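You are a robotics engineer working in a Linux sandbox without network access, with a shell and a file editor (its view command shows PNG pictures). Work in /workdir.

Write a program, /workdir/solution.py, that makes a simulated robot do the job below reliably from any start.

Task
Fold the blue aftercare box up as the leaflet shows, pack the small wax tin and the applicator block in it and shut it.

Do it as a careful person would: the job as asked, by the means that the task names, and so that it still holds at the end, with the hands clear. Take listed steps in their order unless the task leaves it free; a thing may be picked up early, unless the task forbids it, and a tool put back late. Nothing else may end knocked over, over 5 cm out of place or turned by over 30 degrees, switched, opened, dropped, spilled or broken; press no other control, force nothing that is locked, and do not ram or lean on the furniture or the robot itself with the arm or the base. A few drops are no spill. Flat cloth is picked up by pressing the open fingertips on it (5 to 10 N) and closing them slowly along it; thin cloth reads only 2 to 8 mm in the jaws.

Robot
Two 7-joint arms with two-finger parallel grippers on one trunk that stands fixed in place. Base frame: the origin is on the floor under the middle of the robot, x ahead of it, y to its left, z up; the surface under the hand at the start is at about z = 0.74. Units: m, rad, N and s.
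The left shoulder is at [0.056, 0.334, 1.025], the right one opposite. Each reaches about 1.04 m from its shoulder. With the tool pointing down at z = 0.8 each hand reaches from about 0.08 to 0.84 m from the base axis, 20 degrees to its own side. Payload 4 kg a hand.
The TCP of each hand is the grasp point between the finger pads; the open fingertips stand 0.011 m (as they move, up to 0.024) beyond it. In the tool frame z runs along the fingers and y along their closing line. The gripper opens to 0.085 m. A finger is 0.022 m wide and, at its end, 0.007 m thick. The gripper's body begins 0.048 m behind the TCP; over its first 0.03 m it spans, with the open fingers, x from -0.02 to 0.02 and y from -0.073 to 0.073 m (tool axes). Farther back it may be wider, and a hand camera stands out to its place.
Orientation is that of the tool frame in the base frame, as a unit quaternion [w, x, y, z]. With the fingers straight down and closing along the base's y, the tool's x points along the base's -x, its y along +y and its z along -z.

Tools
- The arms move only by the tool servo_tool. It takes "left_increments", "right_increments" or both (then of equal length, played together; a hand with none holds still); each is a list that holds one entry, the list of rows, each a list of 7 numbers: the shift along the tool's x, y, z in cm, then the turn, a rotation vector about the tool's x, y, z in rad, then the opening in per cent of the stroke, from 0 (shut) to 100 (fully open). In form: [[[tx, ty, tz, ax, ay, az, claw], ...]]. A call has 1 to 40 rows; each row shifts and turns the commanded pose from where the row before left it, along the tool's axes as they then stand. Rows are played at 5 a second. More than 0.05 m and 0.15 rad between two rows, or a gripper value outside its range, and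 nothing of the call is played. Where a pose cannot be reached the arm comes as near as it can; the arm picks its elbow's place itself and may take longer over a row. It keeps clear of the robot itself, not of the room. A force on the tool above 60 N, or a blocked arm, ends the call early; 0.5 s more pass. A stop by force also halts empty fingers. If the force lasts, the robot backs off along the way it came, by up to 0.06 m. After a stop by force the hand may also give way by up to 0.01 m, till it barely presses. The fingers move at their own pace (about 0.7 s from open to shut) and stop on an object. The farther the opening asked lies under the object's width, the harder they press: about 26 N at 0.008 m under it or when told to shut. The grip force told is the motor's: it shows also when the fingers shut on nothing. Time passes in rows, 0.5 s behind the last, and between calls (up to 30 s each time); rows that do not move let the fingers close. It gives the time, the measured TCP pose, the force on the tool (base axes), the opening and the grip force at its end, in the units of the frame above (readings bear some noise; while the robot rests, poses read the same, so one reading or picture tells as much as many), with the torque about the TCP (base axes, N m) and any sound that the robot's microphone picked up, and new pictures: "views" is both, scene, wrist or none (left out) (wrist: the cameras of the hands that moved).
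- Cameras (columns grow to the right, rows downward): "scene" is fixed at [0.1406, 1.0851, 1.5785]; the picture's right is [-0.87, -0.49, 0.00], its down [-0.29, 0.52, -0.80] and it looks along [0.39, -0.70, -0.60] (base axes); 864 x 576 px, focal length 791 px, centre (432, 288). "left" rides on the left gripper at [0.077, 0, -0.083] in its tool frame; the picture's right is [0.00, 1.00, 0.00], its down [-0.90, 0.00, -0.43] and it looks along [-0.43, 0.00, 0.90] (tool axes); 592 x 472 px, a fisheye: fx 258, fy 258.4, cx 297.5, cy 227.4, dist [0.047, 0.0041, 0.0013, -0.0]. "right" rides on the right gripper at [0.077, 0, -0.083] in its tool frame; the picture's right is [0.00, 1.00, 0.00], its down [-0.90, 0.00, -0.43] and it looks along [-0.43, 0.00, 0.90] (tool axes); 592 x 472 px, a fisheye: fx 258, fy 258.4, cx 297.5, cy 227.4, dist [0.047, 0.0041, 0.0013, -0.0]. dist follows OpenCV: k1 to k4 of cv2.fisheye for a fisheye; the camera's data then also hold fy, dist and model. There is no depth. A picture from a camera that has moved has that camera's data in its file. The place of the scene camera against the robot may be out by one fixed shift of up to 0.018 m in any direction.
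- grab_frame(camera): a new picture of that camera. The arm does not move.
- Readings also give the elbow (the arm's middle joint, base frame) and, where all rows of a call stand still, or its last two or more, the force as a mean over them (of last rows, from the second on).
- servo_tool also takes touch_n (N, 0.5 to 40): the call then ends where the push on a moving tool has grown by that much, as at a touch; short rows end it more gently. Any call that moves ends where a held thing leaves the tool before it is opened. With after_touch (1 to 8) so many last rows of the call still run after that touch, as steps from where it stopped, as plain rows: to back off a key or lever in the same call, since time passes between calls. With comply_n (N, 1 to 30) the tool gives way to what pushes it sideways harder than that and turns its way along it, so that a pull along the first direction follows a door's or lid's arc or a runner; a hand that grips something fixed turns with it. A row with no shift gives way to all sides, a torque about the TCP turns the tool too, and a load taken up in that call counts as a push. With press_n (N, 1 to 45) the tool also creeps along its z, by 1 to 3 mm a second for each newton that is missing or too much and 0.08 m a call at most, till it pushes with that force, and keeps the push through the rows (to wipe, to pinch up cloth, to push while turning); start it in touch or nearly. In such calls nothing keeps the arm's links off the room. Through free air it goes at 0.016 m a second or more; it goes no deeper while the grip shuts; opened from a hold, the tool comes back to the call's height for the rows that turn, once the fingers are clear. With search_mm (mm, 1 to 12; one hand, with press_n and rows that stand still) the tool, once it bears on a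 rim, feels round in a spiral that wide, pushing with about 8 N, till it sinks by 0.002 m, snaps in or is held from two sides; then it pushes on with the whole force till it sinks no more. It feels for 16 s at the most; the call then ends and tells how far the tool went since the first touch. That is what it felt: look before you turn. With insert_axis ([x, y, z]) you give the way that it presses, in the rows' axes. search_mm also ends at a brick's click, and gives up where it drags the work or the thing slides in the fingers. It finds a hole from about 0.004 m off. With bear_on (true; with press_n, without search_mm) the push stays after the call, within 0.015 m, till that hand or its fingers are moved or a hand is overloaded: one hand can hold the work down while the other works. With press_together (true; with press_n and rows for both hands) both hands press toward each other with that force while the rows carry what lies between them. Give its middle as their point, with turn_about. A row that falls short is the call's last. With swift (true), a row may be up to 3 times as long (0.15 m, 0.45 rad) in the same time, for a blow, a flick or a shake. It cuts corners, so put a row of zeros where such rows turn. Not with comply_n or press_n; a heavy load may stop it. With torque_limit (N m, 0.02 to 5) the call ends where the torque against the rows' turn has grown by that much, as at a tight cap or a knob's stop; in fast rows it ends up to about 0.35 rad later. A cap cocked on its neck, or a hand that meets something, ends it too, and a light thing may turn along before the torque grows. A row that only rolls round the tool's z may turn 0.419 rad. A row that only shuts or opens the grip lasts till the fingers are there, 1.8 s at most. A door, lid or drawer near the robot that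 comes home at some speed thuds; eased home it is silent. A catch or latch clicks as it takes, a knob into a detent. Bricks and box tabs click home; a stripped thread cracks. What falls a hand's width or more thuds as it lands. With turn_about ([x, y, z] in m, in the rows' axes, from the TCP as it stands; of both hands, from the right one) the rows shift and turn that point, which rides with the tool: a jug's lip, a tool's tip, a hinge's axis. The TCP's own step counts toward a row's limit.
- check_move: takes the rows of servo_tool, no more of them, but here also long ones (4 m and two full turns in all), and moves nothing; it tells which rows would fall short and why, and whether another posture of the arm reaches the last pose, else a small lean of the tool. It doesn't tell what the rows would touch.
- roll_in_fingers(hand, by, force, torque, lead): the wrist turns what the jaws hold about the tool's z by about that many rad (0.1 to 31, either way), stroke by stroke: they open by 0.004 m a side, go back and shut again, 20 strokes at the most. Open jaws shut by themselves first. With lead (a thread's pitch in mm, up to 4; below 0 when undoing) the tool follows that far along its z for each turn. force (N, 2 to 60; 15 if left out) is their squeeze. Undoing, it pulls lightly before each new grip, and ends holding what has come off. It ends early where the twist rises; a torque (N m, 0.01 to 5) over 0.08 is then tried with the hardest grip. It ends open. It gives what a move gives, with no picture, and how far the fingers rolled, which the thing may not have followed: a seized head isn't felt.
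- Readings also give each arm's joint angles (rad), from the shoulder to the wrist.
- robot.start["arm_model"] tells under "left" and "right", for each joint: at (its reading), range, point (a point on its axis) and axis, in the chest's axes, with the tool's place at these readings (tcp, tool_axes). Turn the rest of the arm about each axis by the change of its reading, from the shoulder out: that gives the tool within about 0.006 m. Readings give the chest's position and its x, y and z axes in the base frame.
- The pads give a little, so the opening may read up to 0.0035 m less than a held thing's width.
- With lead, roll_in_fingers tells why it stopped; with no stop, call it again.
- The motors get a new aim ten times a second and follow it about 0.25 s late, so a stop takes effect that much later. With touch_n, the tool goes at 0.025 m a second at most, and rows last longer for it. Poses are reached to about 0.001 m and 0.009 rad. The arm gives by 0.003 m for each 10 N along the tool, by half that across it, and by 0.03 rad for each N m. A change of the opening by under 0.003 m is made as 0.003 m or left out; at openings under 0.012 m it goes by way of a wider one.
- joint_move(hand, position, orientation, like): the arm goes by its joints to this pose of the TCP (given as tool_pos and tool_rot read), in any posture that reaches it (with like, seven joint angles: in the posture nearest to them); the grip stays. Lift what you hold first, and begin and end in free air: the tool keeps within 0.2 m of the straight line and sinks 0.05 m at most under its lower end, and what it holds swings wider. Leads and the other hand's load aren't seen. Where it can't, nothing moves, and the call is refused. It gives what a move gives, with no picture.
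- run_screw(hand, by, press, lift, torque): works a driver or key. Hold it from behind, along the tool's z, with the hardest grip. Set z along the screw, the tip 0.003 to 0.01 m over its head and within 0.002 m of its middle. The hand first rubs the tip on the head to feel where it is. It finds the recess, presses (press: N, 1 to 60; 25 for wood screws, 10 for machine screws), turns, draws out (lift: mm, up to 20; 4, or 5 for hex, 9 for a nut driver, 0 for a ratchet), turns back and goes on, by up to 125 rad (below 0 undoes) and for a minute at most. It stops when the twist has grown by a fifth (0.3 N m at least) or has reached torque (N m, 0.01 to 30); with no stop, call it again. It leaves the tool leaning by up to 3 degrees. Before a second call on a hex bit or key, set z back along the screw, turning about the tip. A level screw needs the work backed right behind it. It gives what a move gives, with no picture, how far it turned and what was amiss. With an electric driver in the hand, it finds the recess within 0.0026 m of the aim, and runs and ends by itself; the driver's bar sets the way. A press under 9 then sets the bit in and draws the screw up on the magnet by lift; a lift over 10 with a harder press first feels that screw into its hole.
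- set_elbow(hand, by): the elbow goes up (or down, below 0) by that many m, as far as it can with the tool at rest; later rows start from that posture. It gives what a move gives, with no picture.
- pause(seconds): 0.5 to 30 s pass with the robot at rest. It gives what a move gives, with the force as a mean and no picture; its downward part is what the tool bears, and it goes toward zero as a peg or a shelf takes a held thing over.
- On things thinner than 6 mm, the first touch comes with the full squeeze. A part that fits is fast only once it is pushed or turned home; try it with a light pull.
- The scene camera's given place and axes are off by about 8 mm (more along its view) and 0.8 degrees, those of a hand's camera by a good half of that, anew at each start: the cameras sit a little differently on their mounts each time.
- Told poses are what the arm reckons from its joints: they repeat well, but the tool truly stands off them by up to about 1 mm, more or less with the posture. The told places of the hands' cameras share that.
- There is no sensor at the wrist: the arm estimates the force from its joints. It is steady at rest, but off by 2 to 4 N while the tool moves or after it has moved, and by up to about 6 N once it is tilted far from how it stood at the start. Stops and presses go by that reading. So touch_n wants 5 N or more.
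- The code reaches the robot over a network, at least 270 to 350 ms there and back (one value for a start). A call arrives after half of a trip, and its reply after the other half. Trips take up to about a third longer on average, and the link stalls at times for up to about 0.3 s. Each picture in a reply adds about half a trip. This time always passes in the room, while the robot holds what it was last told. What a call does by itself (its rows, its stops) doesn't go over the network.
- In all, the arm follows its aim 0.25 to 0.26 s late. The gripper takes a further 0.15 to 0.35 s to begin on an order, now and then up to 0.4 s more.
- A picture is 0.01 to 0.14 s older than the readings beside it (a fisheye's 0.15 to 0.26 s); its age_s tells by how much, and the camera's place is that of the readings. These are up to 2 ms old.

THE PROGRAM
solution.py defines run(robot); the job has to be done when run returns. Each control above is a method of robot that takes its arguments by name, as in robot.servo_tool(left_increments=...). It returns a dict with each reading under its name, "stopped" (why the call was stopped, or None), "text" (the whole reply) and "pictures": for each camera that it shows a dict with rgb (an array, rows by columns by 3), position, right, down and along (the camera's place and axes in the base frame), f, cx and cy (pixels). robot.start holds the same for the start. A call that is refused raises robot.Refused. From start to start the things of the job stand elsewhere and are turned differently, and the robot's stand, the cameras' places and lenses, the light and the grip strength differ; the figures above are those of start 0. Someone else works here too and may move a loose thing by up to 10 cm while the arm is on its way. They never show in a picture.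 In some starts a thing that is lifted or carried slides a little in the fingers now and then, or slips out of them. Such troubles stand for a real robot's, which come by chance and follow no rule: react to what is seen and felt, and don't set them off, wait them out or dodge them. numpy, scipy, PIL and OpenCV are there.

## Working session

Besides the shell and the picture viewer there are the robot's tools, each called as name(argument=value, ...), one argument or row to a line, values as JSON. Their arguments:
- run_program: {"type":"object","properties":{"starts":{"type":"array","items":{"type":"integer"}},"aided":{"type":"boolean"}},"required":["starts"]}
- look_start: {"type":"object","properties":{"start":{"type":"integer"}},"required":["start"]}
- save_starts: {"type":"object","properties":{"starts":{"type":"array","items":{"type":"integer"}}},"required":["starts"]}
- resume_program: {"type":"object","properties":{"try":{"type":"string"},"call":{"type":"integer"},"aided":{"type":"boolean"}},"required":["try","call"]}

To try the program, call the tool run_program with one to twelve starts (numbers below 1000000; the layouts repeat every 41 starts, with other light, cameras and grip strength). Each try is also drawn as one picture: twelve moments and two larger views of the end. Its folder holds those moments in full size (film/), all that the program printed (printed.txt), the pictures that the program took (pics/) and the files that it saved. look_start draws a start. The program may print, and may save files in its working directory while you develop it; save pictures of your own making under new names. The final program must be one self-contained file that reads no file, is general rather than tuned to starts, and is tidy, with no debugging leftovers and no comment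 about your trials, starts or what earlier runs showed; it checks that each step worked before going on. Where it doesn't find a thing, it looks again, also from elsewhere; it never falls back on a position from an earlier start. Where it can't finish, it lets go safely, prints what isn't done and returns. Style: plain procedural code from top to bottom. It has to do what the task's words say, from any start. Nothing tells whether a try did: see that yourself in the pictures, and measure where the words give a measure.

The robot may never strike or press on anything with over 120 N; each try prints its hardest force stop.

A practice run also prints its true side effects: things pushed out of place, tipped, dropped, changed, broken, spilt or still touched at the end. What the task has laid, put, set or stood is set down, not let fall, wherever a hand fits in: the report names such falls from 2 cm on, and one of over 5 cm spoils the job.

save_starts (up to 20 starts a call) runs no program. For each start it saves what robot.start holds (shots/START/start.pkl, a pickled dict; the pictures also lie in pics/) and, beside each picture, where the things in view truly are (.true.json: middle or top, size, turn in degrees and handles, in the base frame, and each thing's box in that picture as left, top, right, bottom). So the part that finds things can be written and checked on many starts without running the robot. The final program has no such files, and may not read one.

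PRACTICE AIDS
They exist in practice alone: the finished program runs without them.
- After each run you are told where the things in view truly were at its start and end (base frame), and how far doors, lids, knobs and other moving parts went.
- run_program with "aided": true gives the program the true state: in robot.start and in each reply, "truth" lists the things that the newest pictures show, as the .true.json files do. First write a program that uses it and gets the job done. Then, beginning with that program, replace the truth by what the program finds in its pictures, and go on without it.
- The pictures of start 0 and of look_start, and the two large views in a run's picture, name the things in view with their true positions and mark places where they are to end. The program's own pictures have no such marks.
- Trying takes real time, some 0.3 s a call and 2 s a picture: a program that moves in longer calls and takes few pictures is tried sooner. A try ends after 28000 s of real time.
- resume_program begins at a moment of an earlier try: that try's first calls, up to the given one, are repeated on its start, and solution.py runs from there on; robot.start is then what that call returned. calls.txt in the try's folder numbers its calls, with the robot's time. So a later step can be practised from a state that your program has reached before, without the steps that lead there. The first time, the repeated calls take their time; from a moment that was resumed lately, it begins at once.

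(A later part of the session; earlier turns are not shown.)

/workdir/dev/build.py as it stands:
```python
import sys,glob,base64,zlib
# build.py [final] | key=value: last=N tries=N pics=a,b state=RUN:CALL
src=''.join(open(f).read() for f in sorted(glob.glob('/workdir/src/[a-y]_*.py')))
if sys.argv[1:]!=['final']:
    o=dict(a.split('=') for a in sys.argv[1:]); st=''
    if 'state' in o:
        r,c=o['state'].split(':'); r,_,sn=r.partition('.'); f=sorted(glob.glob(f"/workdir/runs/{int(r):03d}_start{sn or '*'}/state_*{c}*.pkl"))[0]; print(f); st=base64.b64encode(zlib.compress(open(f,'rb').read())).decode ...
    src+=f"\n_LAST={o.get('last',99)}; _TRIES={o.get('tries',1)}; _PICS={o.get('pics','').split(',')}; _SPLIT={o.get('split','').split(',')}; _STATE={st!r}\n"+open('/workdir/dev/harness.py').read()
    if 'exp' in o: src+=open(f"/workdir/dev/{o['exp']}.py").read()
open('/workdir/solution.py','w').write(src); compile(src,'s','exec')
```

```bash
cd /workdir && python3 dev/build.py final && wc -l solution.py && sed -n 1,420p solution.py
```

```text
1552 solution.py
"""Fold the blue aftercare box as the leaflet shows, pack the tin and the block, and shut it.

Lengths are in mm and angles in degrees. Moves are written in the box frame: its origin is on
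the table under the middle of the box floor, y points to the lid, x away from the robot, z up.
The hand at the box's front end is F, the one at its lid end is B.
"""
import re
from types import SimpleNamespace

import cv2
import numpy as np
from scipy.spatial import cKDTree
from scipy.spatial.transform import Rotation

TABLE = 740.0
SHOULDER = {'left': np.array([60.0, 334.0, 1025.0]), 'right': np.array([60.0, -334.0, 1025.0])}
MIDDLE_SPIN = {'left': 145, 'right': -145}
WRIST_BEHIND_TCP = 310.0
WRIST_NEAREST, WRIST_REACH = 265.0, 722.0
DOWN = np.diag([-1.0, 1.0, -1.0])
STAY = (None, None, None)
SIDES = (-1, 1)
TRIES = 8

F, B = 'right', 'left'
box = SimpleNamespace(origin=np.array([0.0, 0.0, TABLE]), axes=np.eye(3), angle={})
arms = SimpleNamespace(robot=None, reading=None, aim={}, holder=None, clicks=0)
mount = {'left': np.zeros(6), 'right': np.zeros(6), 'scene': np.zeros(6)}
room = SimpleNamespace(inside=None, clear=None, things={}, workplace=None)


class Trouble(Exception):
    """A step did not come out as it should."""


def vec(*values):
    return np.array(values, float)


def cos(a):
    return np.cos(np.radians(a))


def sin(a):
    return np.sin(np.radians(a))


def turn(axis, a=1.0):
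    return cv2.Rodrigues(np.radians(np.asarray(axis, float) * a))[0]


def rx(a):
    return turn((1, 0, 0), a)


def ry(a):
    return turn((0, 1, 0), a)


def rz(a):
    return turn((0, 0, 1), a)


def heading(v):
    return np.degrees(np.arctan2(v[1], v[0]))


def wrap(a, period=360):
    return (a + period / 2) % period - period / 2


# ---------------------------------------------------------------- the card

def card_panels():
    """Each panel of the flat blank: parent, a point on its crease, crease axis, outline."""
    def strip(y0, w0, y1, w1):
        return [(-w0, y0), (w0, y0), (w1, y1), (-w1, y1)]

    panels = {'floor': (None, (0, 0), (1, 0), strip(-81.6, 76.5, 81.6, 76.5))}
    for name, parent, y0, w0, y1, w1 in (
            ('front', 'floor', -81.6, 77.5, -132.5, 77.5), ('top', 'front', -132.5, 74, -139.3, 74),
            ('inner', 'top', -139.3, 74, -189.5, 71), ('back', 'floor', 81.7, 75, 132.7, 75),
            ('lid', 'back', 132.7, 72, 285.6, 72), ('flap', 'lid', 285.6, 67, 327.5, 56)):
        panels[name] = (parent, (0, y0), (np.sign(y0), 0), strip(y0, w0, y1, w1))
    for s in SIDES:
        side = [(76.5, -78.2), (76.5, 78.2), (127.5, 78.2), (127.5, -78.2)]
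        wing = [(72, 279), (72, 136), (91, 146), (105, 163), (115, 188), (115, 261)]
        panels['side', s] = ('floor', (s * 76.5, 0), (0, -s), [(s * x, y) for x, y in side])
        panels['wing', s] = ('lid', (s * 72, 0), (0, -s), [(s * x, y) for x, y in wing])
        for e, tip in ((-1, 138.5), (1, 137)):
            ear = [(79, 78.2), (125.5, 78.2), (125.5, 118), (115, tip), (79, tip)]
            panels['ear', s, e] = (('side', s), (0, e * 78.2), (e, 0), [(s * x, e * y) for x, y in ear])
    return panels


def card_edges():
    """Points along all panel borders: panel number, place, outward normal, and if it is a cut."""
    rows = []
    for number, (name, (_, _, _, outline)) in enumerate(PANELS.items()):
        corners = np.array(outline, float)
        creases = [p for key, p in PANELS.items() if p[0] == name or key == name != 'floor']
        for a, b in zip(corners, np.roll(corners, -1, 0)):
            length = np.linalg.norm(b - a)
            out = vec(b[1] - a[1], a[0] - b[0]) / length
            out *= np.sign(out @ (a - corners.mean(0)))
            cut = not any(abs(out @ axis) < 0.01 and abs(out @ (a - point)) < 2
                          for _, point, axis, _ in creases)
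            count = int(length / 6)
            rows += [(number, *(a + (b - a) * (i + 1) / (count + 1)), 1.5, *out, 0, cut)
                     for i in range(count)]
    rows = np.array(rows)
    return rows[:, 0].astype(int), rows[:, 1:4], rows[:, 4:7], rows[:, 7] > 0


PANELS = card_panels()
EDGE_PANEL, EDGE_POINT, EDGE_OUT, EDGE_CUT = card_edges()


def panel_places(origin, axes, angle):
    """The turn and shift that take each panel from the flat blank to the base frame."""
    places = {None: (axes, origin)}
    for name, (parent, point, axis, _) in PANELS.items():
        rot, shift = places[parent]
        pivot = vec(*point, 1.5)
        fold = turn((*axis, 0), angle.get(name, 0))
        places[name] = (rot @ fold, shift + rot @ (pivot - fold @ pivot))
    return np.array([places[n][0] for n in PANELS]), np.array([places[n][1] for n in PANELS])


def on_lid(back, lid, x, along, off):
    """The point that lies so far along the lid from its crease and so far off its inner side."""
    return vec(x, 81.7, 1.5) + rx(back) @ (vec(0, 51, 0) + rx(lid) @ vec(0, along, off))


# ---------------------------------------------------------------- moving

ACROSS = rz(180) @ DOWN  # jaws close along the box's y, camera on the far side
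TOE = (11, 0, 0)  # the edge of the shut fingertips on the camera's side
HEEL = (-11, 0, 0)


def end_of(hand):
    return -1 if hand == F else 1


def outward(hand, lean=0, tilt=0):
    """Jaws close along the box's x; the camera and the lean are toward the hand's own end."""
    return rx(-end_of(hand) * lean) @ ry(tilt) @ rz(-end_of(hand) * 90) @ DOWN


def tip_length(gap):
    """How far the fingertips stand beyond the TCP at this opening."""
    return 24 - 54.8 * (0.993 - np.sqrt(1 - (0.12 + gap / 159) ** 2))


def at(point, rot, gap, spot=(0, 0, 0)):
    """The pose that puts this spot of the fingertips on the point."""
    return vec(*point) - rot @ (vec(*spot) + (0, 0, tip_length(gap))), rot, gap


def jaws(gap):
    return [(None, None, gap), STAY, STAY, STAY]


def dwell(seconds):
    """Keep still; a bent crease takes some seconds to set."""
    return [STAY] * (5 * seconds)


def to_base(point):
    return box.origin + np.asarray(point) @ box.axes.T


def to_box(point):
    return (np.asarray(point) - box.origin) @ box.axes


def mirror():
    return np.diag([1, np.sign(np.linalg.det(box.axes)), 1])


def measured(hand):
    w, x, y, z = arms.reading[hand + '_tool_rot']
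    return np.array(arms.reading[hand + '_tool_pos']) * 1000, Rotation.from_quat([x, y, z, w]).as_matrix()


def opening(hand):
    return arms.reading[hand + '_opening'] * 1000


def holds(hand):
    return arms.reading[hand + '_finger_force'] > 4 and opening(hand) > 1.5


def force(hand):
    return np.array(arms.reading[hand + '_force']) @ box.axes


def aimed(hand):
    return to_box(arms.aim[hand][0])


def yielded(hand):
    """How far what the hand touches keeps it from where it is aimed."""
    return to_box(measured(hand)[0]) - aimed(hand)


def lean_and_spin(hand, rot):
    """Split an orientation into its lean and its spin, within the range of the hand's last joint."""
    axis = np.cross((0, 0, -1), rot[:, 2])
    size = np.linalg.norm(axis) + 1e-12
    lean = axis / size * np.degrees(np.arctan2(size, -rot[2, 2]))
    return lean, MIDDLE_SPIN[hand] + wrap(heading((turn(-lean) @ rot @ DOWN)[:, 0]) - MIDDLE_SPIN[hand])


def trace(hand, waypoints, step):
    """Cut a path into poses of the base frame, one for each row."""
    place, rot, gap = arms.aim[hand]
    lean, spin = lean_and_spin(hand, rot)
    poses = []
    for point, rot, new_gap in waypoints:
        new_place = place if point is None else to_base(point)
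        new_lean, new_spin = (lean, spin) if rot is None else lean_and_spin(hand, box.axes @ rot @ mirror())
        gap = gap if new_gap is None else new_gap
        swing = np.linalg.norm(new_lean - lean) + abs(new_spin - spin)
        count = int(max(np.linalg.norm(new_place - place) / step, swing / 8.3)) + 1
        for t in np.linspace(0, 1, count + 1)[1:]:
            between = turn(lean + (new_lean - lean) * t) @ rz(spin + (new_spin - spin) * t) @ DOWN
            poses.append((place + (new_place - place) * t, between, gap))
        place, lean, spin = new_place, new_lean, new_spin
    return poses


def rows_for(hand, poses):
    rows = []
    for pose in poses:
        place, rot, _ = arms.aim[hand]
        swing = Rotation.from_matrix(rot.T @ pose[1]).as_rotvec()
        rows.append(vec(*rot.T @ (pose[0] - place) / 10, *swing, min(100, pose[2] / 0.85)).tolist())
        arms.aim[hand] = pose
    return rows


def play(paths, step=35, carrying=False, **options):
    """Move the hands along their paths together; a hand that holds the box down keeps its push."""
    if arms.holder:
        paths = {arms.holder: [STAY], **paths}
    poses = {hand: trace(hand, path, step) for hand, path in paths.items()}
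    count = max(map(len, poses.values()))
    poses = {hand: part + part[-1:] * (count - len(part)) for hand, part in poses.items()}
    for first in range(0, count, 40):
        before = dict(arms.aim)
        rows = {hand + '_increments': [rows_for(hand, part[first:first + 40])] for hand, part in poses.items()}
        try:
            arms.reading = arms.robot.servo_tool(**rows, **options)
        except arms.robot.Refused as refusal:
            arms.aim = before
            raise Trouble(f'a move was refused: {refusal}')
        text = arms.reading['text']
        arms.clicks += sum(line.count('click') for line in text.splitlines() if line.startswith('heard'))
        stopped = arms.reading['stopped'] or ''.join(re.findall('.*out of reach.*', text))
        if not stopped:
            continue
        row = re.search(r'row (\d+)', stopped)
        last = min(count, first + (int(row[1]) if row else 1)) - 1
        for hand, part in poses.items():
            halted = arms.reading['stopped'] or hand + ' hand' in stopped
            arms.aim[hand] = (*measured(hand), part[last][2]) if halted else part[last]
        if 'as was asked' in stopped:
            break
        if carrying or 'left the tool' not in stopped:
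            raise Trouble(stopped)
        rest = {hand: [(to_box(p), box.axes.T @ r @ mirror(), gap) for p, r, gap in part[last:]]
                for hand, part in poses.items()}
        return play(rest, step, **options)
    return arms.reading


def go(hand, *waypoints, **options):
    return play({hand: waypoints}, **options)


def true_aim(hand):
    """Stops leave the aim a little off; a hand at rest in free air shows by how much."""
    (place, rot, gap), (true_place, true_rot) = arms.aim[hand], measured(hand)
    share = 1.0 if np.linalg.norm(true_place - place) > 3 else 0.5
    drift = Rotation.from_matrix(true_rot @ rot.T).as_rotvec(degrees=True)
    arms.aim[hand] = place + (true_place - place) * share, turn(drift, share) @ rot, gap


def above(hand, height):
    """The waypoint with the TCP at least so high: straight up, or as near to that as the arm reaches."""
    place, rot, _ = arms.aim[hand]
    place = vec(*place[:2], max(place[2], TABLE + height))
    arm = place - WRIST_BEHIND_TCP * rot[:, 2] - SHOULDER[hand]
    share = np.sqrt(max(0, (WRIST_REACH - 5) ** 2 - arm[2] ** 2)) / np.linalg.norm(arm[:2])
    return to_box(place - vec(*arm[:2], 0) * max(0, 1 - share)), None, None


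def softness_of(hand):
    """By how many mm the arm gives under one newton from below."""
    return 0.25 + 1.3e-6 * ((measured(hand)[0] - SHOULDER[hand])[:2] ** 2).sum()


def bear(hand, push):
    """Press down with about this force, by aiming under what the fingertips nearly touch."""
    sag = rz(heading(measured(hand)[0] - SHOULDER[hand])) @ (-0.33, 0, -1) @ box.axes
    softness = softness_of(hand)
    push = min(push, 25 / softness)
    unloaded = force(hand)
    go(hand, (aimed(hand) - (0, 0, 4), None, None),
       (aimed(hand) - (0, 0, 4) + 0.8 * push * softness * sag, None, None), STAY, step=4)
    felt = force(hand) - unloaded
    depth = vec(felt[0], felt[1], 0) / 1.45 + (push - felt[2]) * softness * sag - yielded(hand)
    depth *= min(1, 27 / np.linalg.norm(depth))
    go(hand, (aimed(hand) + yielded(hand) + depth, None, None), STAY, step=4)
    arms.holder = hand
    if force(hand)[2] - unloaded[2] < 0.5 * push:
        raise Trouble('the fingertips found nothing to press on')


def let_go(hand, height):
    """Ease off whatever push the hand has, then lift it."""
    here = aimed(hand) + yielded(hand)
    if arms.holder == hand:
        arms.holder = None
    go(hand, (here, None, None), (vec(here[0], here[1], max(here[2] + 10, height)), None, None), step=12)


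def hold_floor(hand, y, push, lean):
    rot = outward(hand, lean)
    go(hand, above(hand, 100), at((0, y, 75), rot, 0, TOE), STAY, at((0, y, 7), rot, 0, TOE))
    bear(hand, push)
    if (aimed(hand) + yielded(hand))[2] > 36:
        raise Trouble('the fingertips did not get down to the floor of the box')


def base_pose(x, y, height, spin, gap):
    """An upright pose over a place of the base frame."""
    return at(to_box((x, y, TABLE + height)), box.axes.T @ rz(spin) @ DOWN @ mirror(), gap)


def is_twisted(hand):
    joints = arms.reading[hand + '_joint angles']
    return joints[1] < 0 or joints[5] < 0 or max(abs(joints[2]), abs(joints[4])) > 1.9 or abs(joints[6]) > 2.9


def unwind(hand):
    """Bring the arm into the posture from which its wrist can make all the turns of the job."""
    side = np.sign(SHOULDER[hand][1])
    x, y, z, w = Rotation.from_matrix(rz(side * 90) @ DOWN).as_quat()
    for place in ((0.44, side * 0.3, 1.06), (0.38, side * 0.45, 1.12)):
        try:
            arms.reading = arms.robot.joint_move(hand=hand, position=list(place), orientation=[w, x, y, z],
                                                 like=[-0.4, 0.4, -0.6, 1.5, 0.25, 1.4, 1.35])
        except arms.robot.Refused:
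            continue
        arms.aim[hand] = (*measured(hand), arms.aim[hand][2])
        if not arms.reading['stopped']:
            return
    print(f'The {hand} arm did not get into its working posture.')


def stand_aside(hand):
    spin = lean_and_spin(hand, arms.aim[hand][1])[1]
    go(hand, above(hand, 260), base_pose(330, 1.35 * SHOULDER[hand][1], 260, spin, 60), step=45)


def release(hand):
    """Open the jaws and ease off; a thing in them is first set down."""
    if holds(hand) and opening(hand) > 30 and arms.aim[hand][2] > 30:
        go(hand, (vec(*aimed(hand)[:2], 22), None, None), step=5, touch_n=8)
    if opening(hand) > 1.5:
        go(hand, *jaws(min(85, opening(hand) + 22)))
    let_go(hand, 0)


def back_off(hand):
    go(hand, (aimed(hand) - 60 * arms.aim[hand][1][:, 2] @ box.axes, None, None), step=15)


def rise(hand):
    go(hand, above(hand, 260), STAY, STAY)
    true_aim(hand)


def clear_hands():
    """Draw both hands back from the work, last the one that holds the box down."""
    for hand in sorted(SHOULDER, key=lambda name: name == arms.holder):
        for move in (release, back_off, rise):
            try:
                move(hand)
            except Trouble as trouble:
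                print(f'The {hand} hand could not draw back fully: {trouble}')
    for hand in SHOULDER:
        if is_twisted(hand):
            unwind(hand)


# ---------------------------------------------------------------- seeing the card

GRIPPER_ROW = 310  # below this row a hand's camera sees mostly its own gripper


def views_of(reply):
    views = []
    for name, picture in reply['pictures'].items():
        rgb = cv2.GaussianBlur(np.asarray(picture['rgb'], np.float32), (0, 0), 0.6)
        red, blue = rgb[..., 0], rgb[..., 2]
        views.append(SimpleNamespace(
            name=name, data=picture, rgb=rgb, blue=(blue - red) / (blue + red + 20),
            place=np.array(picture['position']) * 1000,
            axes=np.array([picture['right'], picture['down'], picture['along']]).T))
    return views


def camera_pose(view, error=None):
    error = mount[view.name] if error is None else error
    return view.place + view.axes @ error[:3], view.axes @ turn(error[3:])
```

run_program(
  starts=[2010,2011,2012,2013,2015,2016,2017,2018,2019,2020],
)

```text
start 2010: the program ran to its end; ended at 797 s after 211 calls; force stops 0; side effects: none; picture: runs/103_start2010/film.png
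truly, at the start (base frame, m): blue aftercare box middle [0.556, 0.273, 0.741], turned -19.0 degrees; small wax tin middle [0.769, -0.037, 0.749], turned -120.0 degrees; blue aftercare box inside top [0.556, 0.275, 0.743], turned -19.0 degrees; applicator block middle [0.619, -0.041, 0.749], turned -14.0 degrees; blue aftercare box left side middle [0.459, 0.306, 0.741], turned to -0.0 degrees (shut 90.0, open 0.0); blue aftercare box left front ear middle [0.425, 0.204, 0.741], turned to -0.0 degrees (shut 90.0, open 0.0); blue aftercare box front wall middle [0.521, 0.172, 0.741], turned to -0.0 degrees (shut 90.0, open 0.0); blue aftercare box wall top middle [0.512, 0.144, 0.741], turned to -0.0 degrees (shut 90.0, open 0.0); blue aftercare box left back ear middle [0.493, 0.407, 0.741], turned to 0.0 degrees (shut 90.0, open 0.0); blue aftercare box inner wall middle [0.503, 0.117, 0.741], turned to 0.0 degrees (shut 90.0, open 0.0); blue aftercare box back wall middle [0.59, 0.375, 0.741], turned to -0.0 degrees (shut 90.0, open 0.0); blue aftercare box right side middle [0.652, 0.241, 0.741], turned to -0.0 degrees (shut 90.0, open 0.0); blue aftercare box right front ear middle [0.618, 0.139, 0.741], turned to -0.0 degrees (shut 90.0, open 0.0); blue aftercare box right back ear middle [0.686, 0.342, 0.741], turned to 0.0 degrees (shut 90.0, open 0.0); blue aftercare box left lid wing middle [0.537, 0.504, 0.741], turned to 0.0 degrees (shut 90.0, open 0.0); blue aftercare box lid middle [0.622, 0.472, 0.741], turned to 0.0 degrees (shut 90.0, open 0.0)
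truly, at the end (base frame, m): blue aftercare box inside top [0.478, -0.002, 0.743], turned 4.0 degrees; blue aftercare box wall top middle [0.483, -0.082, 0.793], turned to 88.9 degrees (shut 90.0, open 0.0); blue aftercare box front wall middle [0.484, -0.085, 0.767], turned to 89.4 degrees (shut 90.0, open 0.0); blue aftercare box lid flap middle [0.483, -0.074, 0.77], turned to 86.7 degrees (shut 90.0, open 0.0); blue aftercare box inner wall middle [0.483, -0.078, 0.767], turned to 90.3 degrees (shut 90.0, open 0.0); blue aftercare box lid middle [0.478, 0.003, 0.792], turned to 93.0 degrees (shut 90.0, open 0.0); blue aftercare box left lid wing middle [0.408, -0.004, 0.772], turned to 96.0 degrees (shut 90.0, open 0.0); blue aftercare box right lid wing middle [0.548, 0.005, 0.772], turned to 95.4 degrees (shut 90.0, open 0.0); blue aftercare box left side middle [0.402, -0.009, 0.767], turned to 89.4 degrees (shut 90.0, open 0.0); blue aftercare box right side middle [0.555, 0.001, 0.767], turned to 89.4 degrees (shut 90.0, open 0.0); blue aftercare box back wall middle [0.473, 0.079, 0.767], turned to 87.6 degrees (shut 90.0, open 0.0)
truly, parts that move: blue aftercare box left side turns from 90 (shut) to 0 (open) degrees: -0 at the start, -0 to 146.7 on the way, 89.4 at the end; blue aftercare box left front ear turns from 90 (shut) to 0 (open) degrees: -0 at the start, -27.9 to 158.8 on the way, 89.6 at the end; blue aftercare box front wall turns from 90 (shut) to 0 (open) degrees: -0 at the start, -0 to 91 on the way, 89.4 at the end; blue aftercare box wall top turns from 90 (shut) to 0 (open) degrees: -0 at the start, -2.6 to 89.7 on the way, 88.9 at the end; blue aftercare box left back ear turns from 90 (shut) to 0 (open) degrees: 0 at the start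, -27.9 to 157.8 on the way, 89.5 at the end; blue aftercare box inner wall turns from 90 (shut) to 0 (open) degrees: 0 at the start, -6.5 to 123.9 on the way, 90.3 at the end; blue aftercare box back wall turns from 90 (shut) to 0 (open) degrees: -0 at the start, -0.6 to 90.6 on the way, 87.6 at the end; blue aftercare box right side turns from 90 (shut) to 0 (open) degrees: -0 at the start, -0 to 146.1 on the way, 89.4 at the end
The box is folded, packed and shut.

start 2011: the program ran to its end; ended at 721 s after 184 calls; force stops 0; side effects: none; picture: runs/103_start2011/film.png
truly, at the start (base frame, m): blue aftercare box middle [0.586, 0.054, 0.741], turned 13.0 degrees; small wax tin middle [0.499, -0.162, 0.749], turned 71.0 degrees; blue aftercare box inside top [0.585, 0.055, 0.743], turned 13.0 degrees; applicator block middle [0.666, -0.267, 0.749], turned -116.0 degrees; blue aftercare box back wall middle [0.561, 0.158, 0.741], turned to -0.0 degrees (shut 90.0, open 0.0); blue aftercare box left back ear middle [0.462, 0.134, 0.741], turned to 0.0 degrees (shut 90.0, open 0.0); blue aftercare box lid middle [0.538, 0.257, 0.741], turned to 0.0 degrees (shut 90.0, open 0.0); blue aftercare box left lid wing middle [0.448, 0.24, 0.741], turned to 0.0 degrees (shut 90.0, open 0.0); blue aftercare box right lid wing middle [0.626, 0.282, 0.741], turned to 0.0 degrees (shut 90.0, open 0.0); blue aftercare box right back ear middle [0.66, 0.181, 0.741], turned to 0.0 degrees (shut 90.0, open 0.0); blue aftercare box left side middle [0.486, 0.03, 0.741], turned to -0.0 degrees (shut 90.0, open 0.0); blue aftercare box lid flap middle [0.515, 0.352, 0.741], turned to 0.0 degrees (shut 90.0, open 0.0); blue aftercare box left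 front ear middle [0.511, -0.074, 0.741], turned to -0.0 degrees (shut 90.0, open 0.0); blue aftercare box inner wall middle [0.623, -0.107, 0.741], turned to 0.0 degrees (shut 90.0, open 0.0); blue aftercare box right side middle [0.685, 0.077, 0.741], turned to -0.0 degrees (shut 90.0, open 0.0); blue aftercare box wall top middle [0.617, -0.079, 0.741], turned to -0.0 degrees (shut 90.0, open 0.0)
truly, at the end (base frame, m): blue aftercare box middle [0.544, 0.083, 0.741], turned 4.0 degrees; blue aftercare box inside top [0.544, 0.085, 0.743], turned 4.0 degrees; blue aftercare box wall top middle [0.55, 0.005, 0.793], turned to 87.8 degrees (shut 90.0, open 0.0); blue aftercare box lid flap middle [0.549, 0.013, 0.771], turned to 87.0 degrees (shut 90.0, open 0.0); blue aftercare box front wall middle [0.55, 0.002, 0.767], turned to 89.4 degrees (shut 90.0, open 0.0); blue aftercare box inner wall middle [0.55, 0.009, 0.768], turned to 91.4 degrees (shut 90.0, open 0.0); blue aftercare box lid middle [0.544, 0.09, 0.792], turned to 92.7 degrees (shut 90.0, open 0.0); blue aftercare box right lid wing middle [0.614, 0.092, 0.772], turned to 95.0 degrees (shut 90.0, open 0.0); blue aftercare box left lid wing middle [0.476, 0.083, 0.773], turned to 100.1 degrees (shut 90.0, open 0.0); blue aftercare box right side middle [0.621, 0.088, 0.767], turned to 89.3 degrees (shut 90.0, open 0.0); blue aftercare box left side middle [0.468, 0.078, 0.767], turned to 89.3 degrees (shut 90.0, open 0.0); blue aftercare box left back ear middle [0.491, 0.158, 0.767], turned to 89.4 degrees (shut 90.0, open 0.0); blue aftercare box back wall middle [0.539, 0.166, 0.767], turned to 87.6 degrees (shut 90.0, open 0.0); leaflet middle [0.912, 0.09, 0.873], turned -83.0 degrees
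truly, parts that move: blue aftercare box back wall turns from 90 (shut) to 0 (open) degrees: -0 at the start, -0.5 to 90.6 on the way, 87.6 at the end; blue aftercare box left back ear turns from 90 (shut) to 0 (open) degrees: 0 at the start, -33.5 to 157.7 on the way, 89.4 at the end; blue aftercare box lid turns from 90 (shut) to 0 (open) degrees: 0 at the start, 0 to 92.7 on the way, 92.7 at the end; blue aftercare box left lid wing turns from 90 (shut) to 0 (open) degrees: 0 at the start, 0 to 169 on the way, 100.1 at the end; blue aftercare box right lid wing turns from 90 (shut) to 0 (open) degrees: 0 at the start, 0 to 159.7 on the way, 95 at the end; blue aftercare box right back ear turns from 90 (shut) to 0 (open) degrees: 0 at the start, -27.9 to 156.4 on the way, 89.5 at the end; blue aftercare box left side turns from 90 (shut) to 0 (open) degrees: -0 at the start, -0 to 148.2 on the way, 89.3 at the end; blue aftercare box lid flap turns from 90 (shut) to 0 (open) degrees: 0 at the start, -1.3 to 102.7 on the way, 87 at the end
The box is folded, packed and shut.

start 2012: the program ran to its end; ended at 774 s after 209 calls; force stops 0; side effects: none; picture: runs/103_start2012/film.png
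truly, at the start (base frame, m): blue aftercare box middle [0.661, 0.158, 0.741], turned 5.0 degrees; small wax tin middle [0.602, -0.151, 0.749], turned 171.0 degrees; blue aftercare box inside top [0.661, 0.159, 0.743], turned 5.0 degrees; applicator block middle [0.805, -0.207, 0.749], turned -46.0 degrees; blue aftercare box left back ear middle [0.549, 0.255, 0.741], turned to 0.0 degrees (shut 90.0, open 0.0); blue aftercare box left lid wing middle [0.55, 0.361, 0.741], turned to 0.0 degrees (shut 90.0, open 0.0); blue aftercare box left side middle [0.559, 0.148, 0.741], turned to -0.0 degrees (shut 90.0, open 0.0); blue aftercare box back wall middle [0.651, 0.265, 0.741], turned to -0.0 degrees (shut 90.0, open 0.0); blue aftercare box lid middle [0.642, 0.366, 0.741], turned to 0.0 degrees (shut 90.0, open 0.0); blue aftercare box lid flap middle [0.633, 0.463, 0.741], turned to 0.0 degrees (shut 90.0, open 0.0); blue aftercare box left front ear middle [0.569, 0.041, 0.741], turned to -0.0 degrees (shut 90.0, open 0.0); blue aftercare box right back ear middle [0.753, 0.273, 0.741], turned to 0.0 degrees (shut 90.0, open 0.0); blue aftercare box right lid wing middle [0.733, 0.378, 0.741], turned to 0.0 degrees (shut 90.0, open 0.0); blue aftercare box front wall middle [0.67, 0.051, 0.741], turned to -0.0 degrees (shut 90.0, open 0.0); blue aftercare box right side middle [0.762, 0.167, 0.741], turned to -0.0 degrees (shut 90.0, open 0.0); blue aftercare box wall top middle [0.673, 0.022, 0.741], turned to -0.0 degrees (shut 90.0, open 0.0)
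truly, at the end (base frame, m): blue aftercare box inside top [0.548, 0.086, 0.743], turned 1.0 degrees; blue aftercare box wall top middle [0.55, 0.006, 0.793], turned to 87.8 degrees (shut 90.0, open 0.0); blue aftercare box lid flap middle [0.55, 0.014, 0.771], turned to 86.9 degrees (shut 90.0, open 0.0); blue aftercare box front wall middle [0.55, 0.002, 0.767], turned to 89.4 degrees (shut 90.0, open 0.0); blue aftercare box inner wall middle [0.55, 0.009, 0.768], turned to 91.4 degrees (shut 90.0, open 0.0); blue aftercare box lid middle [0.548, 0.091, 0.792], turned to 92.8 degrees (shut 90.0, open 0.0); blue aftercare box right lid wing middle [0.619, 0.09, 0.772], turned to 94.2 degrees (shut 90.0, open 0.0); blue aftercare box left lid wing middle [0.478, 0.087, 0.772], turned to 95.0 degrees (shut 90.0, open 0.0); blue aftercare box right side middle [0.625, 0.086, 0.767], turned to 89.3 degrees (shut 90.0, open 0.0); blue aftercare box left side middle [0.471, 0.083, 0.767], turned to 89.3 degrees (shut 90.0, open 0.0); blue aftercare box left back ear middle [0.498, 0.162, 0.767], turned to 89.5 degrees (shut 90.0, open 0.0); blue aftercare box back wall middle [0.547, 0.167, 0.767], turned to 87.6 degrees (shut 90.0, open 0.0)
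truly, parts that move: blue aftercare box left back ear turns from 90 (shut) to 0 (open) degrees: 0 at the start, -27.9 to 158.5 on the way, 89.5 at the end; blue aftercare box left lid wing turns from 90 (shut) to 0 (open) degrees: 0 at the start, 0 to 160.6 on the way, 95 at the end; blue aftercare box left side turns from 90 (shut) to 0 (open) degrees: -0 at the start, -0 to 146.8 on the way, 89.3 at the end; blue aftercare box back wall turns from 90 (shut) to 0 (open) degrees: -0 at the start, -0.9 to 90.6 on the way, 87.6 at the end; blue aftercare box lid turns from 90 (shut) to 0 (open) degrees: 0 at the start, 0 to 92.8 on the way, 92.8 at the end; blue aftercare box lid flap turns from 90 (shut) to 0 (open) degrees: 0 at the start, -1.2 to 100.4 on the way, 86.9 at the end; blue aftercare box left front ear turns from 90 (shut) to 0 (open) degrees: -0 at the start, -27.9 to 158 on the way, 89.6 at the end; blue aftercare box right back ear turns from 90 (shut) to 0 (open) degrees: 0 at the start, -27.9 to 157.5 on the way, 89.5 at the end
Trying to pack the block: the block is no longer where it was
The box is folded, packed and shut.

start 2013: the program ran to its end; ended at 808 s after 217 calls; force stops 0; side effects: none; picture: runs/103_start2013/film.png
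truly, at the start (base frame, m): blue aftercare box middle [0.565, 0.14, 0.741], turned -10.0 degrees; small wax tin middle [0.639, -0.151, 0.749], turned 129.0 degrees; blue aftercare box inside top [0.565, 0.141, 0.743], turned -10.0 degrees; applicator block middle [0.783, -0.087, 0.749], turned 9.0 degrees; blue aftercare box left back ear middle [0.484, 0.263, 0.741], turned to 0.0 degrees (shut 90.0, open 0.0); blue aftercare box left side middle [0.464, 0.158, 0.741], turned to -0.0 degrees (shut 90.0, open 0.0); blue aftercare box back wall middle [0.584, 0.245, 0.741], turned to -0.0 degrees (shut 90.0, open 0.0); blue aftercare box left lid wing middle [0.513, 0.365, 0.741], turned to 0.0 degrees (shut 90.0, open 0.0); blue aftercare box lid middle [0.603, 0.346, 0.741], turned to 0.0 degrees (shut 90.0, open 0.0); blue aftercare box left front ear middle [0.445, 0.052, 0.741], turned to -0.0 degrees (shut 90.0, open 0.0); blue aftercare box right back ear middle [0.685, 0.226, 0.741], turned to 0.0 degrees (shut 90.0, open 0.0); blue aftercare box right side middle [0.665, 0.121, 0.741], turned to -0.0 degrees (shut 90.0, open 0.0); blue aftercare box front wall middle [0.546, 0.034, 0.741], turned to -0.0 degrees (shut 90.0, open 0.0); blue aftercare box right lid wing middle [0.693, 0.332, 0.741], turned to 0.0 degrees (shut 90.0, open 0.0); blue aftercare box lid flap middle [0.62, 0.441, 0.741], turned to 0.0 degrees (shut 90.0, open 0.0); blue aftercare box wall top middle [0.54, 0.006, 0.741], turned to -0.0 degrees (shut 90.0, open 0.0)
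truly, at the end (base frame, m): blue aftercare box inside top [0.538, 0.111, 0.743], turned -2.0 degrees; blue aftercare box wall top middle [0.535, 0.031, 0.793], turned to 87.4 degrees (shut 90.0, open 0.0); blue aftercare box lid flap middle [0.535, 0.039, 0.771], turned to 87.0 degrees (shut 90.0, open 0.0); blue aftercare box front wall middle [0.535, 0.028, 0.767], turned to 89.4 degrees (shut 90.0, open 0.0); blue aftercare box inner wall middle [0.535, 0.035, 0.768], turned to 91.8 degrees (shut 90.0, open 0.0); blue aftercare box lid middle [0.538, 0.117, 0.792], turned to 92.7 degrees (shut 90.0, open 0.0); blue aftercare box left lid wing middle [0.468, 0.116, 0.773], turned to 96.0 degrees (shut 90.0, open 0.0); blue aftercare box right lid wing middle [0.608, 0.111, 0.773], turned to 94.5 degrees (shut 90.0, open 0.0); blue aftercare box left side middle [0.461, 0.112, 0.767], turned to 89.3 degrees (shut 90.0, open 0.0); blue aftercare box right side middle [0.614, 0.107, 0.767], turned to 89.3 degrees (shut 90.0, open 0.0); blue aftercare box back wall middle [0.541, 0.192, 0.767], turned to 87.6 degrees (shut 90.0, open 0.0); leaflet middle [0.92, 0.208, 0.873], turned -89.0 degrees
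truly, parts that move: blue aftercare box left back ear turns from 90 (shut) to 0 (open) degrees: 0 at the start, -27.9 to 157.6 on the way, 89.5 at the end; blue aftercare box left side turns from 90 (shut) to 0 (open) degrees: -0 at the start, -0 to 146.8 on the way, 89.3 at the end; blue aftercare box back wall turns from 90 (shut) to 0 (open) degrees: -0 at the start, -0.8 to 90.6 on the way, 87.6 at the end; blue aftercare box left lid wing turns from 90 (shut) to 0 (open) degrees: 0 at the start, 0 to 162.1 on the way, 96 at the end; blue aftercare box lid turns from 90 (shut) to 0 (open) degrees: 0 at the start, 0 to 92.7 on the way, 92.7 at the end; blue aftercare box left front ear turns from 90 (shut) to 0 (open) degrees: -0 at the start, -27.9 to 158.3 on the way, 89.6 at the end; blue aftercare box right back ear turns from 90 (shut) to 0 (open) degrees: 0 at the start, -25.9 to 158.1 on the way, 89.5 at the end; blue aftercare box right side turns from 90 (shut) to 0 (open) degrees: -0 at the start, -0 to 145.7 on the way, 89.3 at the end
Trying to pack the tin: stopped in row 5 (right hand): the held thing left the tool; the commanded pose is now the measured one
The box is folded, packed and shut.

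start 2015: the program ran to its end; ended at 675 s after 209 calls; force stops 0; side effects: none; picture: runs/103_start2015/film.png
truly, at the start (base frame, m): blue aftercare box middle [0.58, 0.178, 0.741], turned -14.0 degrees; small wax tin middle [0.478, -0.188, 0.749], turned -113.0 degrees; blue aftercare box inside top [0.581, 0.18, 0.743], turned -14.0 degrees; applicator block middle [0.688, -0.17, 0.749], turned -158.0 degrees; blue aftercare box left side middle [0.481, 0.204, 0.741], turned to -0.0 degrees (shut 90.0, open 0.0); blue aftercare box inner wall middle [0.539, 0.019, 0.741], turned to 0.0 degrees (shut 90.0, open 0.0); blue aftercare box left back ear middle [0.508, 0.307, 0.741], turned to 0.0 degrees (shut 90.0, open 0.0); blue aftercare box wall top middle [0.547, 0.047, 0.741], turned to -0.0 degrees (shut 90.0, open 0.0); blue aftercare box back wall middle [0.607, 0.282, 0.741], turned to -0.0 degrees (shut 90.0, open 0.0); blue aftercare box left front ear middle [0.455, 0.1, 0.741], turned to -0.0 degrees (shut 90.0, open 0.0); blue aftercare box front wall middle [0.554, 0.075, 0.741], turned to -0.0 degrees (shut 90.0, open 0.0); blue aftercare box right front ear middle [0.652, 0.049, 0.741], turned to -0.0 degrees (shut 90.0, open 0.0); blue aftercare box left lid wing middle [0.544, 0.407, 0.741], turned to 0.0 degrees (shut 90.0, open 0.0); blue aftercare box right side middle [0.679, 0.153, 0.741], turned to -0.0 degrees (shut 90.0, open 0.0); blue aftercare box lid middle [0.632, 0.381, 0.741], turned to 0.0 degrees (shut 90.0, open 0.0); blue aftercare box right back ear middle [0.705, 0.257, 0.741], turned to 0.0 degrees (shut 90.0, open 0.0)
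truly, at the end (base frame, m): blue aftercare box middle [0.522, 0.148, 0.741], turned -11.0 degrees; blue aftercare box inside top [0.522, 0.15, 0.743], turned -11.0 degrees; applicator block middle [0.688, -0.17, 0.749], turned -158.0 degrees; blue aftercare box lid flap middle [0.571, 0.402, 0.88], turned to -1.2 degrees (shut 90.0, open 0.0); blue aftercare box right lid wing middle [0.647, 0.314, 0.819], turned to 0.1 degrees (shut 90.0, open 0.0); blue aftercare box wall top middle [0.507, 0.071, 0.793], turned to 88.1 degrees (shut 90.0, open 0.0); blue aftercare box lid middle [0.557, 0.329, 0.817], turned to 11.3 degrees (shut 90.0, open 0.0); blue aftercare box inner wall middle [0.508, 0.075, 0.768], turned to 91.1 degrees (shut 90.0, open 0.0); blue aftercare box front wall middle [0.507, 0.068, 0.767], turned to 89.4 degrees (shut 90.0, open 0.0); blue aftercare box right front ear middle [0.554, 0.062, 0.767], turned to 89.6 degrees (shut 90.0, open 0.0); blue aftercare box left front ear middle [0.461, 0.08, 0.767], turned to 89.6 degrees (shut 90.0, open 0.0); blue aftercare box right side middle [0.598, 0.134, 0.767], turned to 89.2 degrees (shut 90.0, open 0.0); blue aftercare box left side middle [0.447, 0.163, 0.767], turned to 89.2 degrees (shut 90.0, open 0.0); blue aftercare box left lid wing middle [0.473, 0.337, 0.831], turned to 53.4 degrees (shut 90.0, open 0.0); blue aftercare box left back ear middle [0.489, 0.233, 0.767], turned to 93.6 degrees (shut 90.0, open 0.0); blue aftercare box right back ear middle [0.584, 0.215, 0.767], turned to 91.4 degrees (shut 90.0, open 0.0)
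truly, parts that move: blue aftercare box left side turns from 90 (shut) to 0 (open) degrees: -0 at the start, -0 to 147.2 on the way, 89.2 at the end; blue aftercare box inner wall turns from 90 (shut) to 0 (open) degrees: 0 at the start, -6.5 to 123.4 on the way, 91.1 at the end; blue aftercare box left back ear turns from 90 (shut) to 0 (open) degrees: 0 at the start, -28.9 to 158.9 on the way, 93.6 at the end; blue aftercare box wall top turns from 90 (shut) to 0 (open) degrees: -0 at the start, -2.7 to 89.1 on the way, 88.1 at the end; blue aftercare box back wall turns from 90 (shut) to 0 (open) degrees: -0 at the start, -0.8 to 30.6 on the way, 29.5 at the end; blue aftercare box left front ear turns from 90 (shut) to 0 (open) degrees: -0 at the start, -29 to 159.6 on the way, 89.6 at the end; blue aftercare box front wall turns from 90 (shut) to 0 (open) degrees: -0 at the start, -0 to 91.2 on the way, 89.4 at the end; blue aftercare box right front ear turns from 90 (shut) to 0 (open) degrees: -0 at the start, -26.5 to 158.5 on the way, 89.6 at the end
 joint 6 at its end (1 is at the shoulder); short by 0.007 m and 0.017 rad)
The left hand could not draw back fully: left hand out of reach, approached as far as the arm can: row 1 (row 1: joint 6 at its end (1 is at the shoulder); short by 0.014 m and 0.0 rad)
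Trying to fold the wings: left hand out of reach, approached as far as the arm can: row 6 (row 6: joint 6 at its end (1 is at the shoulder); short by 0.007 m and 0.017 rad)
The left hand could not draw back fully: left hand out of reach, approached as far as the arm can: row 1 (row 1: joint 6 at its end (1 is at the shoulder); short by 0.013 m and 0.0 rad)
Trying to fold the wings: left hand out of reach, approached as far as the arm can: row 6 (row 6: joint 6 at its end (1 is at the shoulder); short by 0.007 m and 0.017 rad)
The left hand could not draw back fully: left hand out of reach, approached as far as the arm can: row 1 (row 1: joint 6 at its end (1 is at the shoulder); short by 0.015 m and 0.0 rad)
Trying to fold the wings: left hand out of reach, approached as far as the arm can: row 6 (row 6: joint 6 at its end (1 is at the shoulder); short by 0.007 m and 0.017 rad)
The left hand could not draw back fully: left hand out of reach, approached as far as the arm can: row 1 (row 1: joint 6 at its end (1 is at the shoulder); short by 0.016 m and 0.0 rad)
Trying to fold the wings: left hand out of reach, approached as far as the arm can: row 6 (row 6: joint 6 at its end (1 is at the shoulder); short by 0.007 m and 0.017 rad)
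The left hand could not draw back fully: left hand out of reach, approached as far as the arm can: row 1 (row 1: joint 6 at its end (1 is at the shoulder); short by 0.016 m and 0.0 rad)
Trying to fold the wings: left hand out of reach, approached as far as the arm can: row 6 (row 6: joint 6 at its end (1 is at the shoulder); short by 0.007 m and 0.017 rad)
The left hand could not draw back fully: left hand out of reach, approached as far as the arm can: row 1 (row 1: joint 6 at its end (1 is at the shoulder); short by 0.016 m and 0.0 rad)
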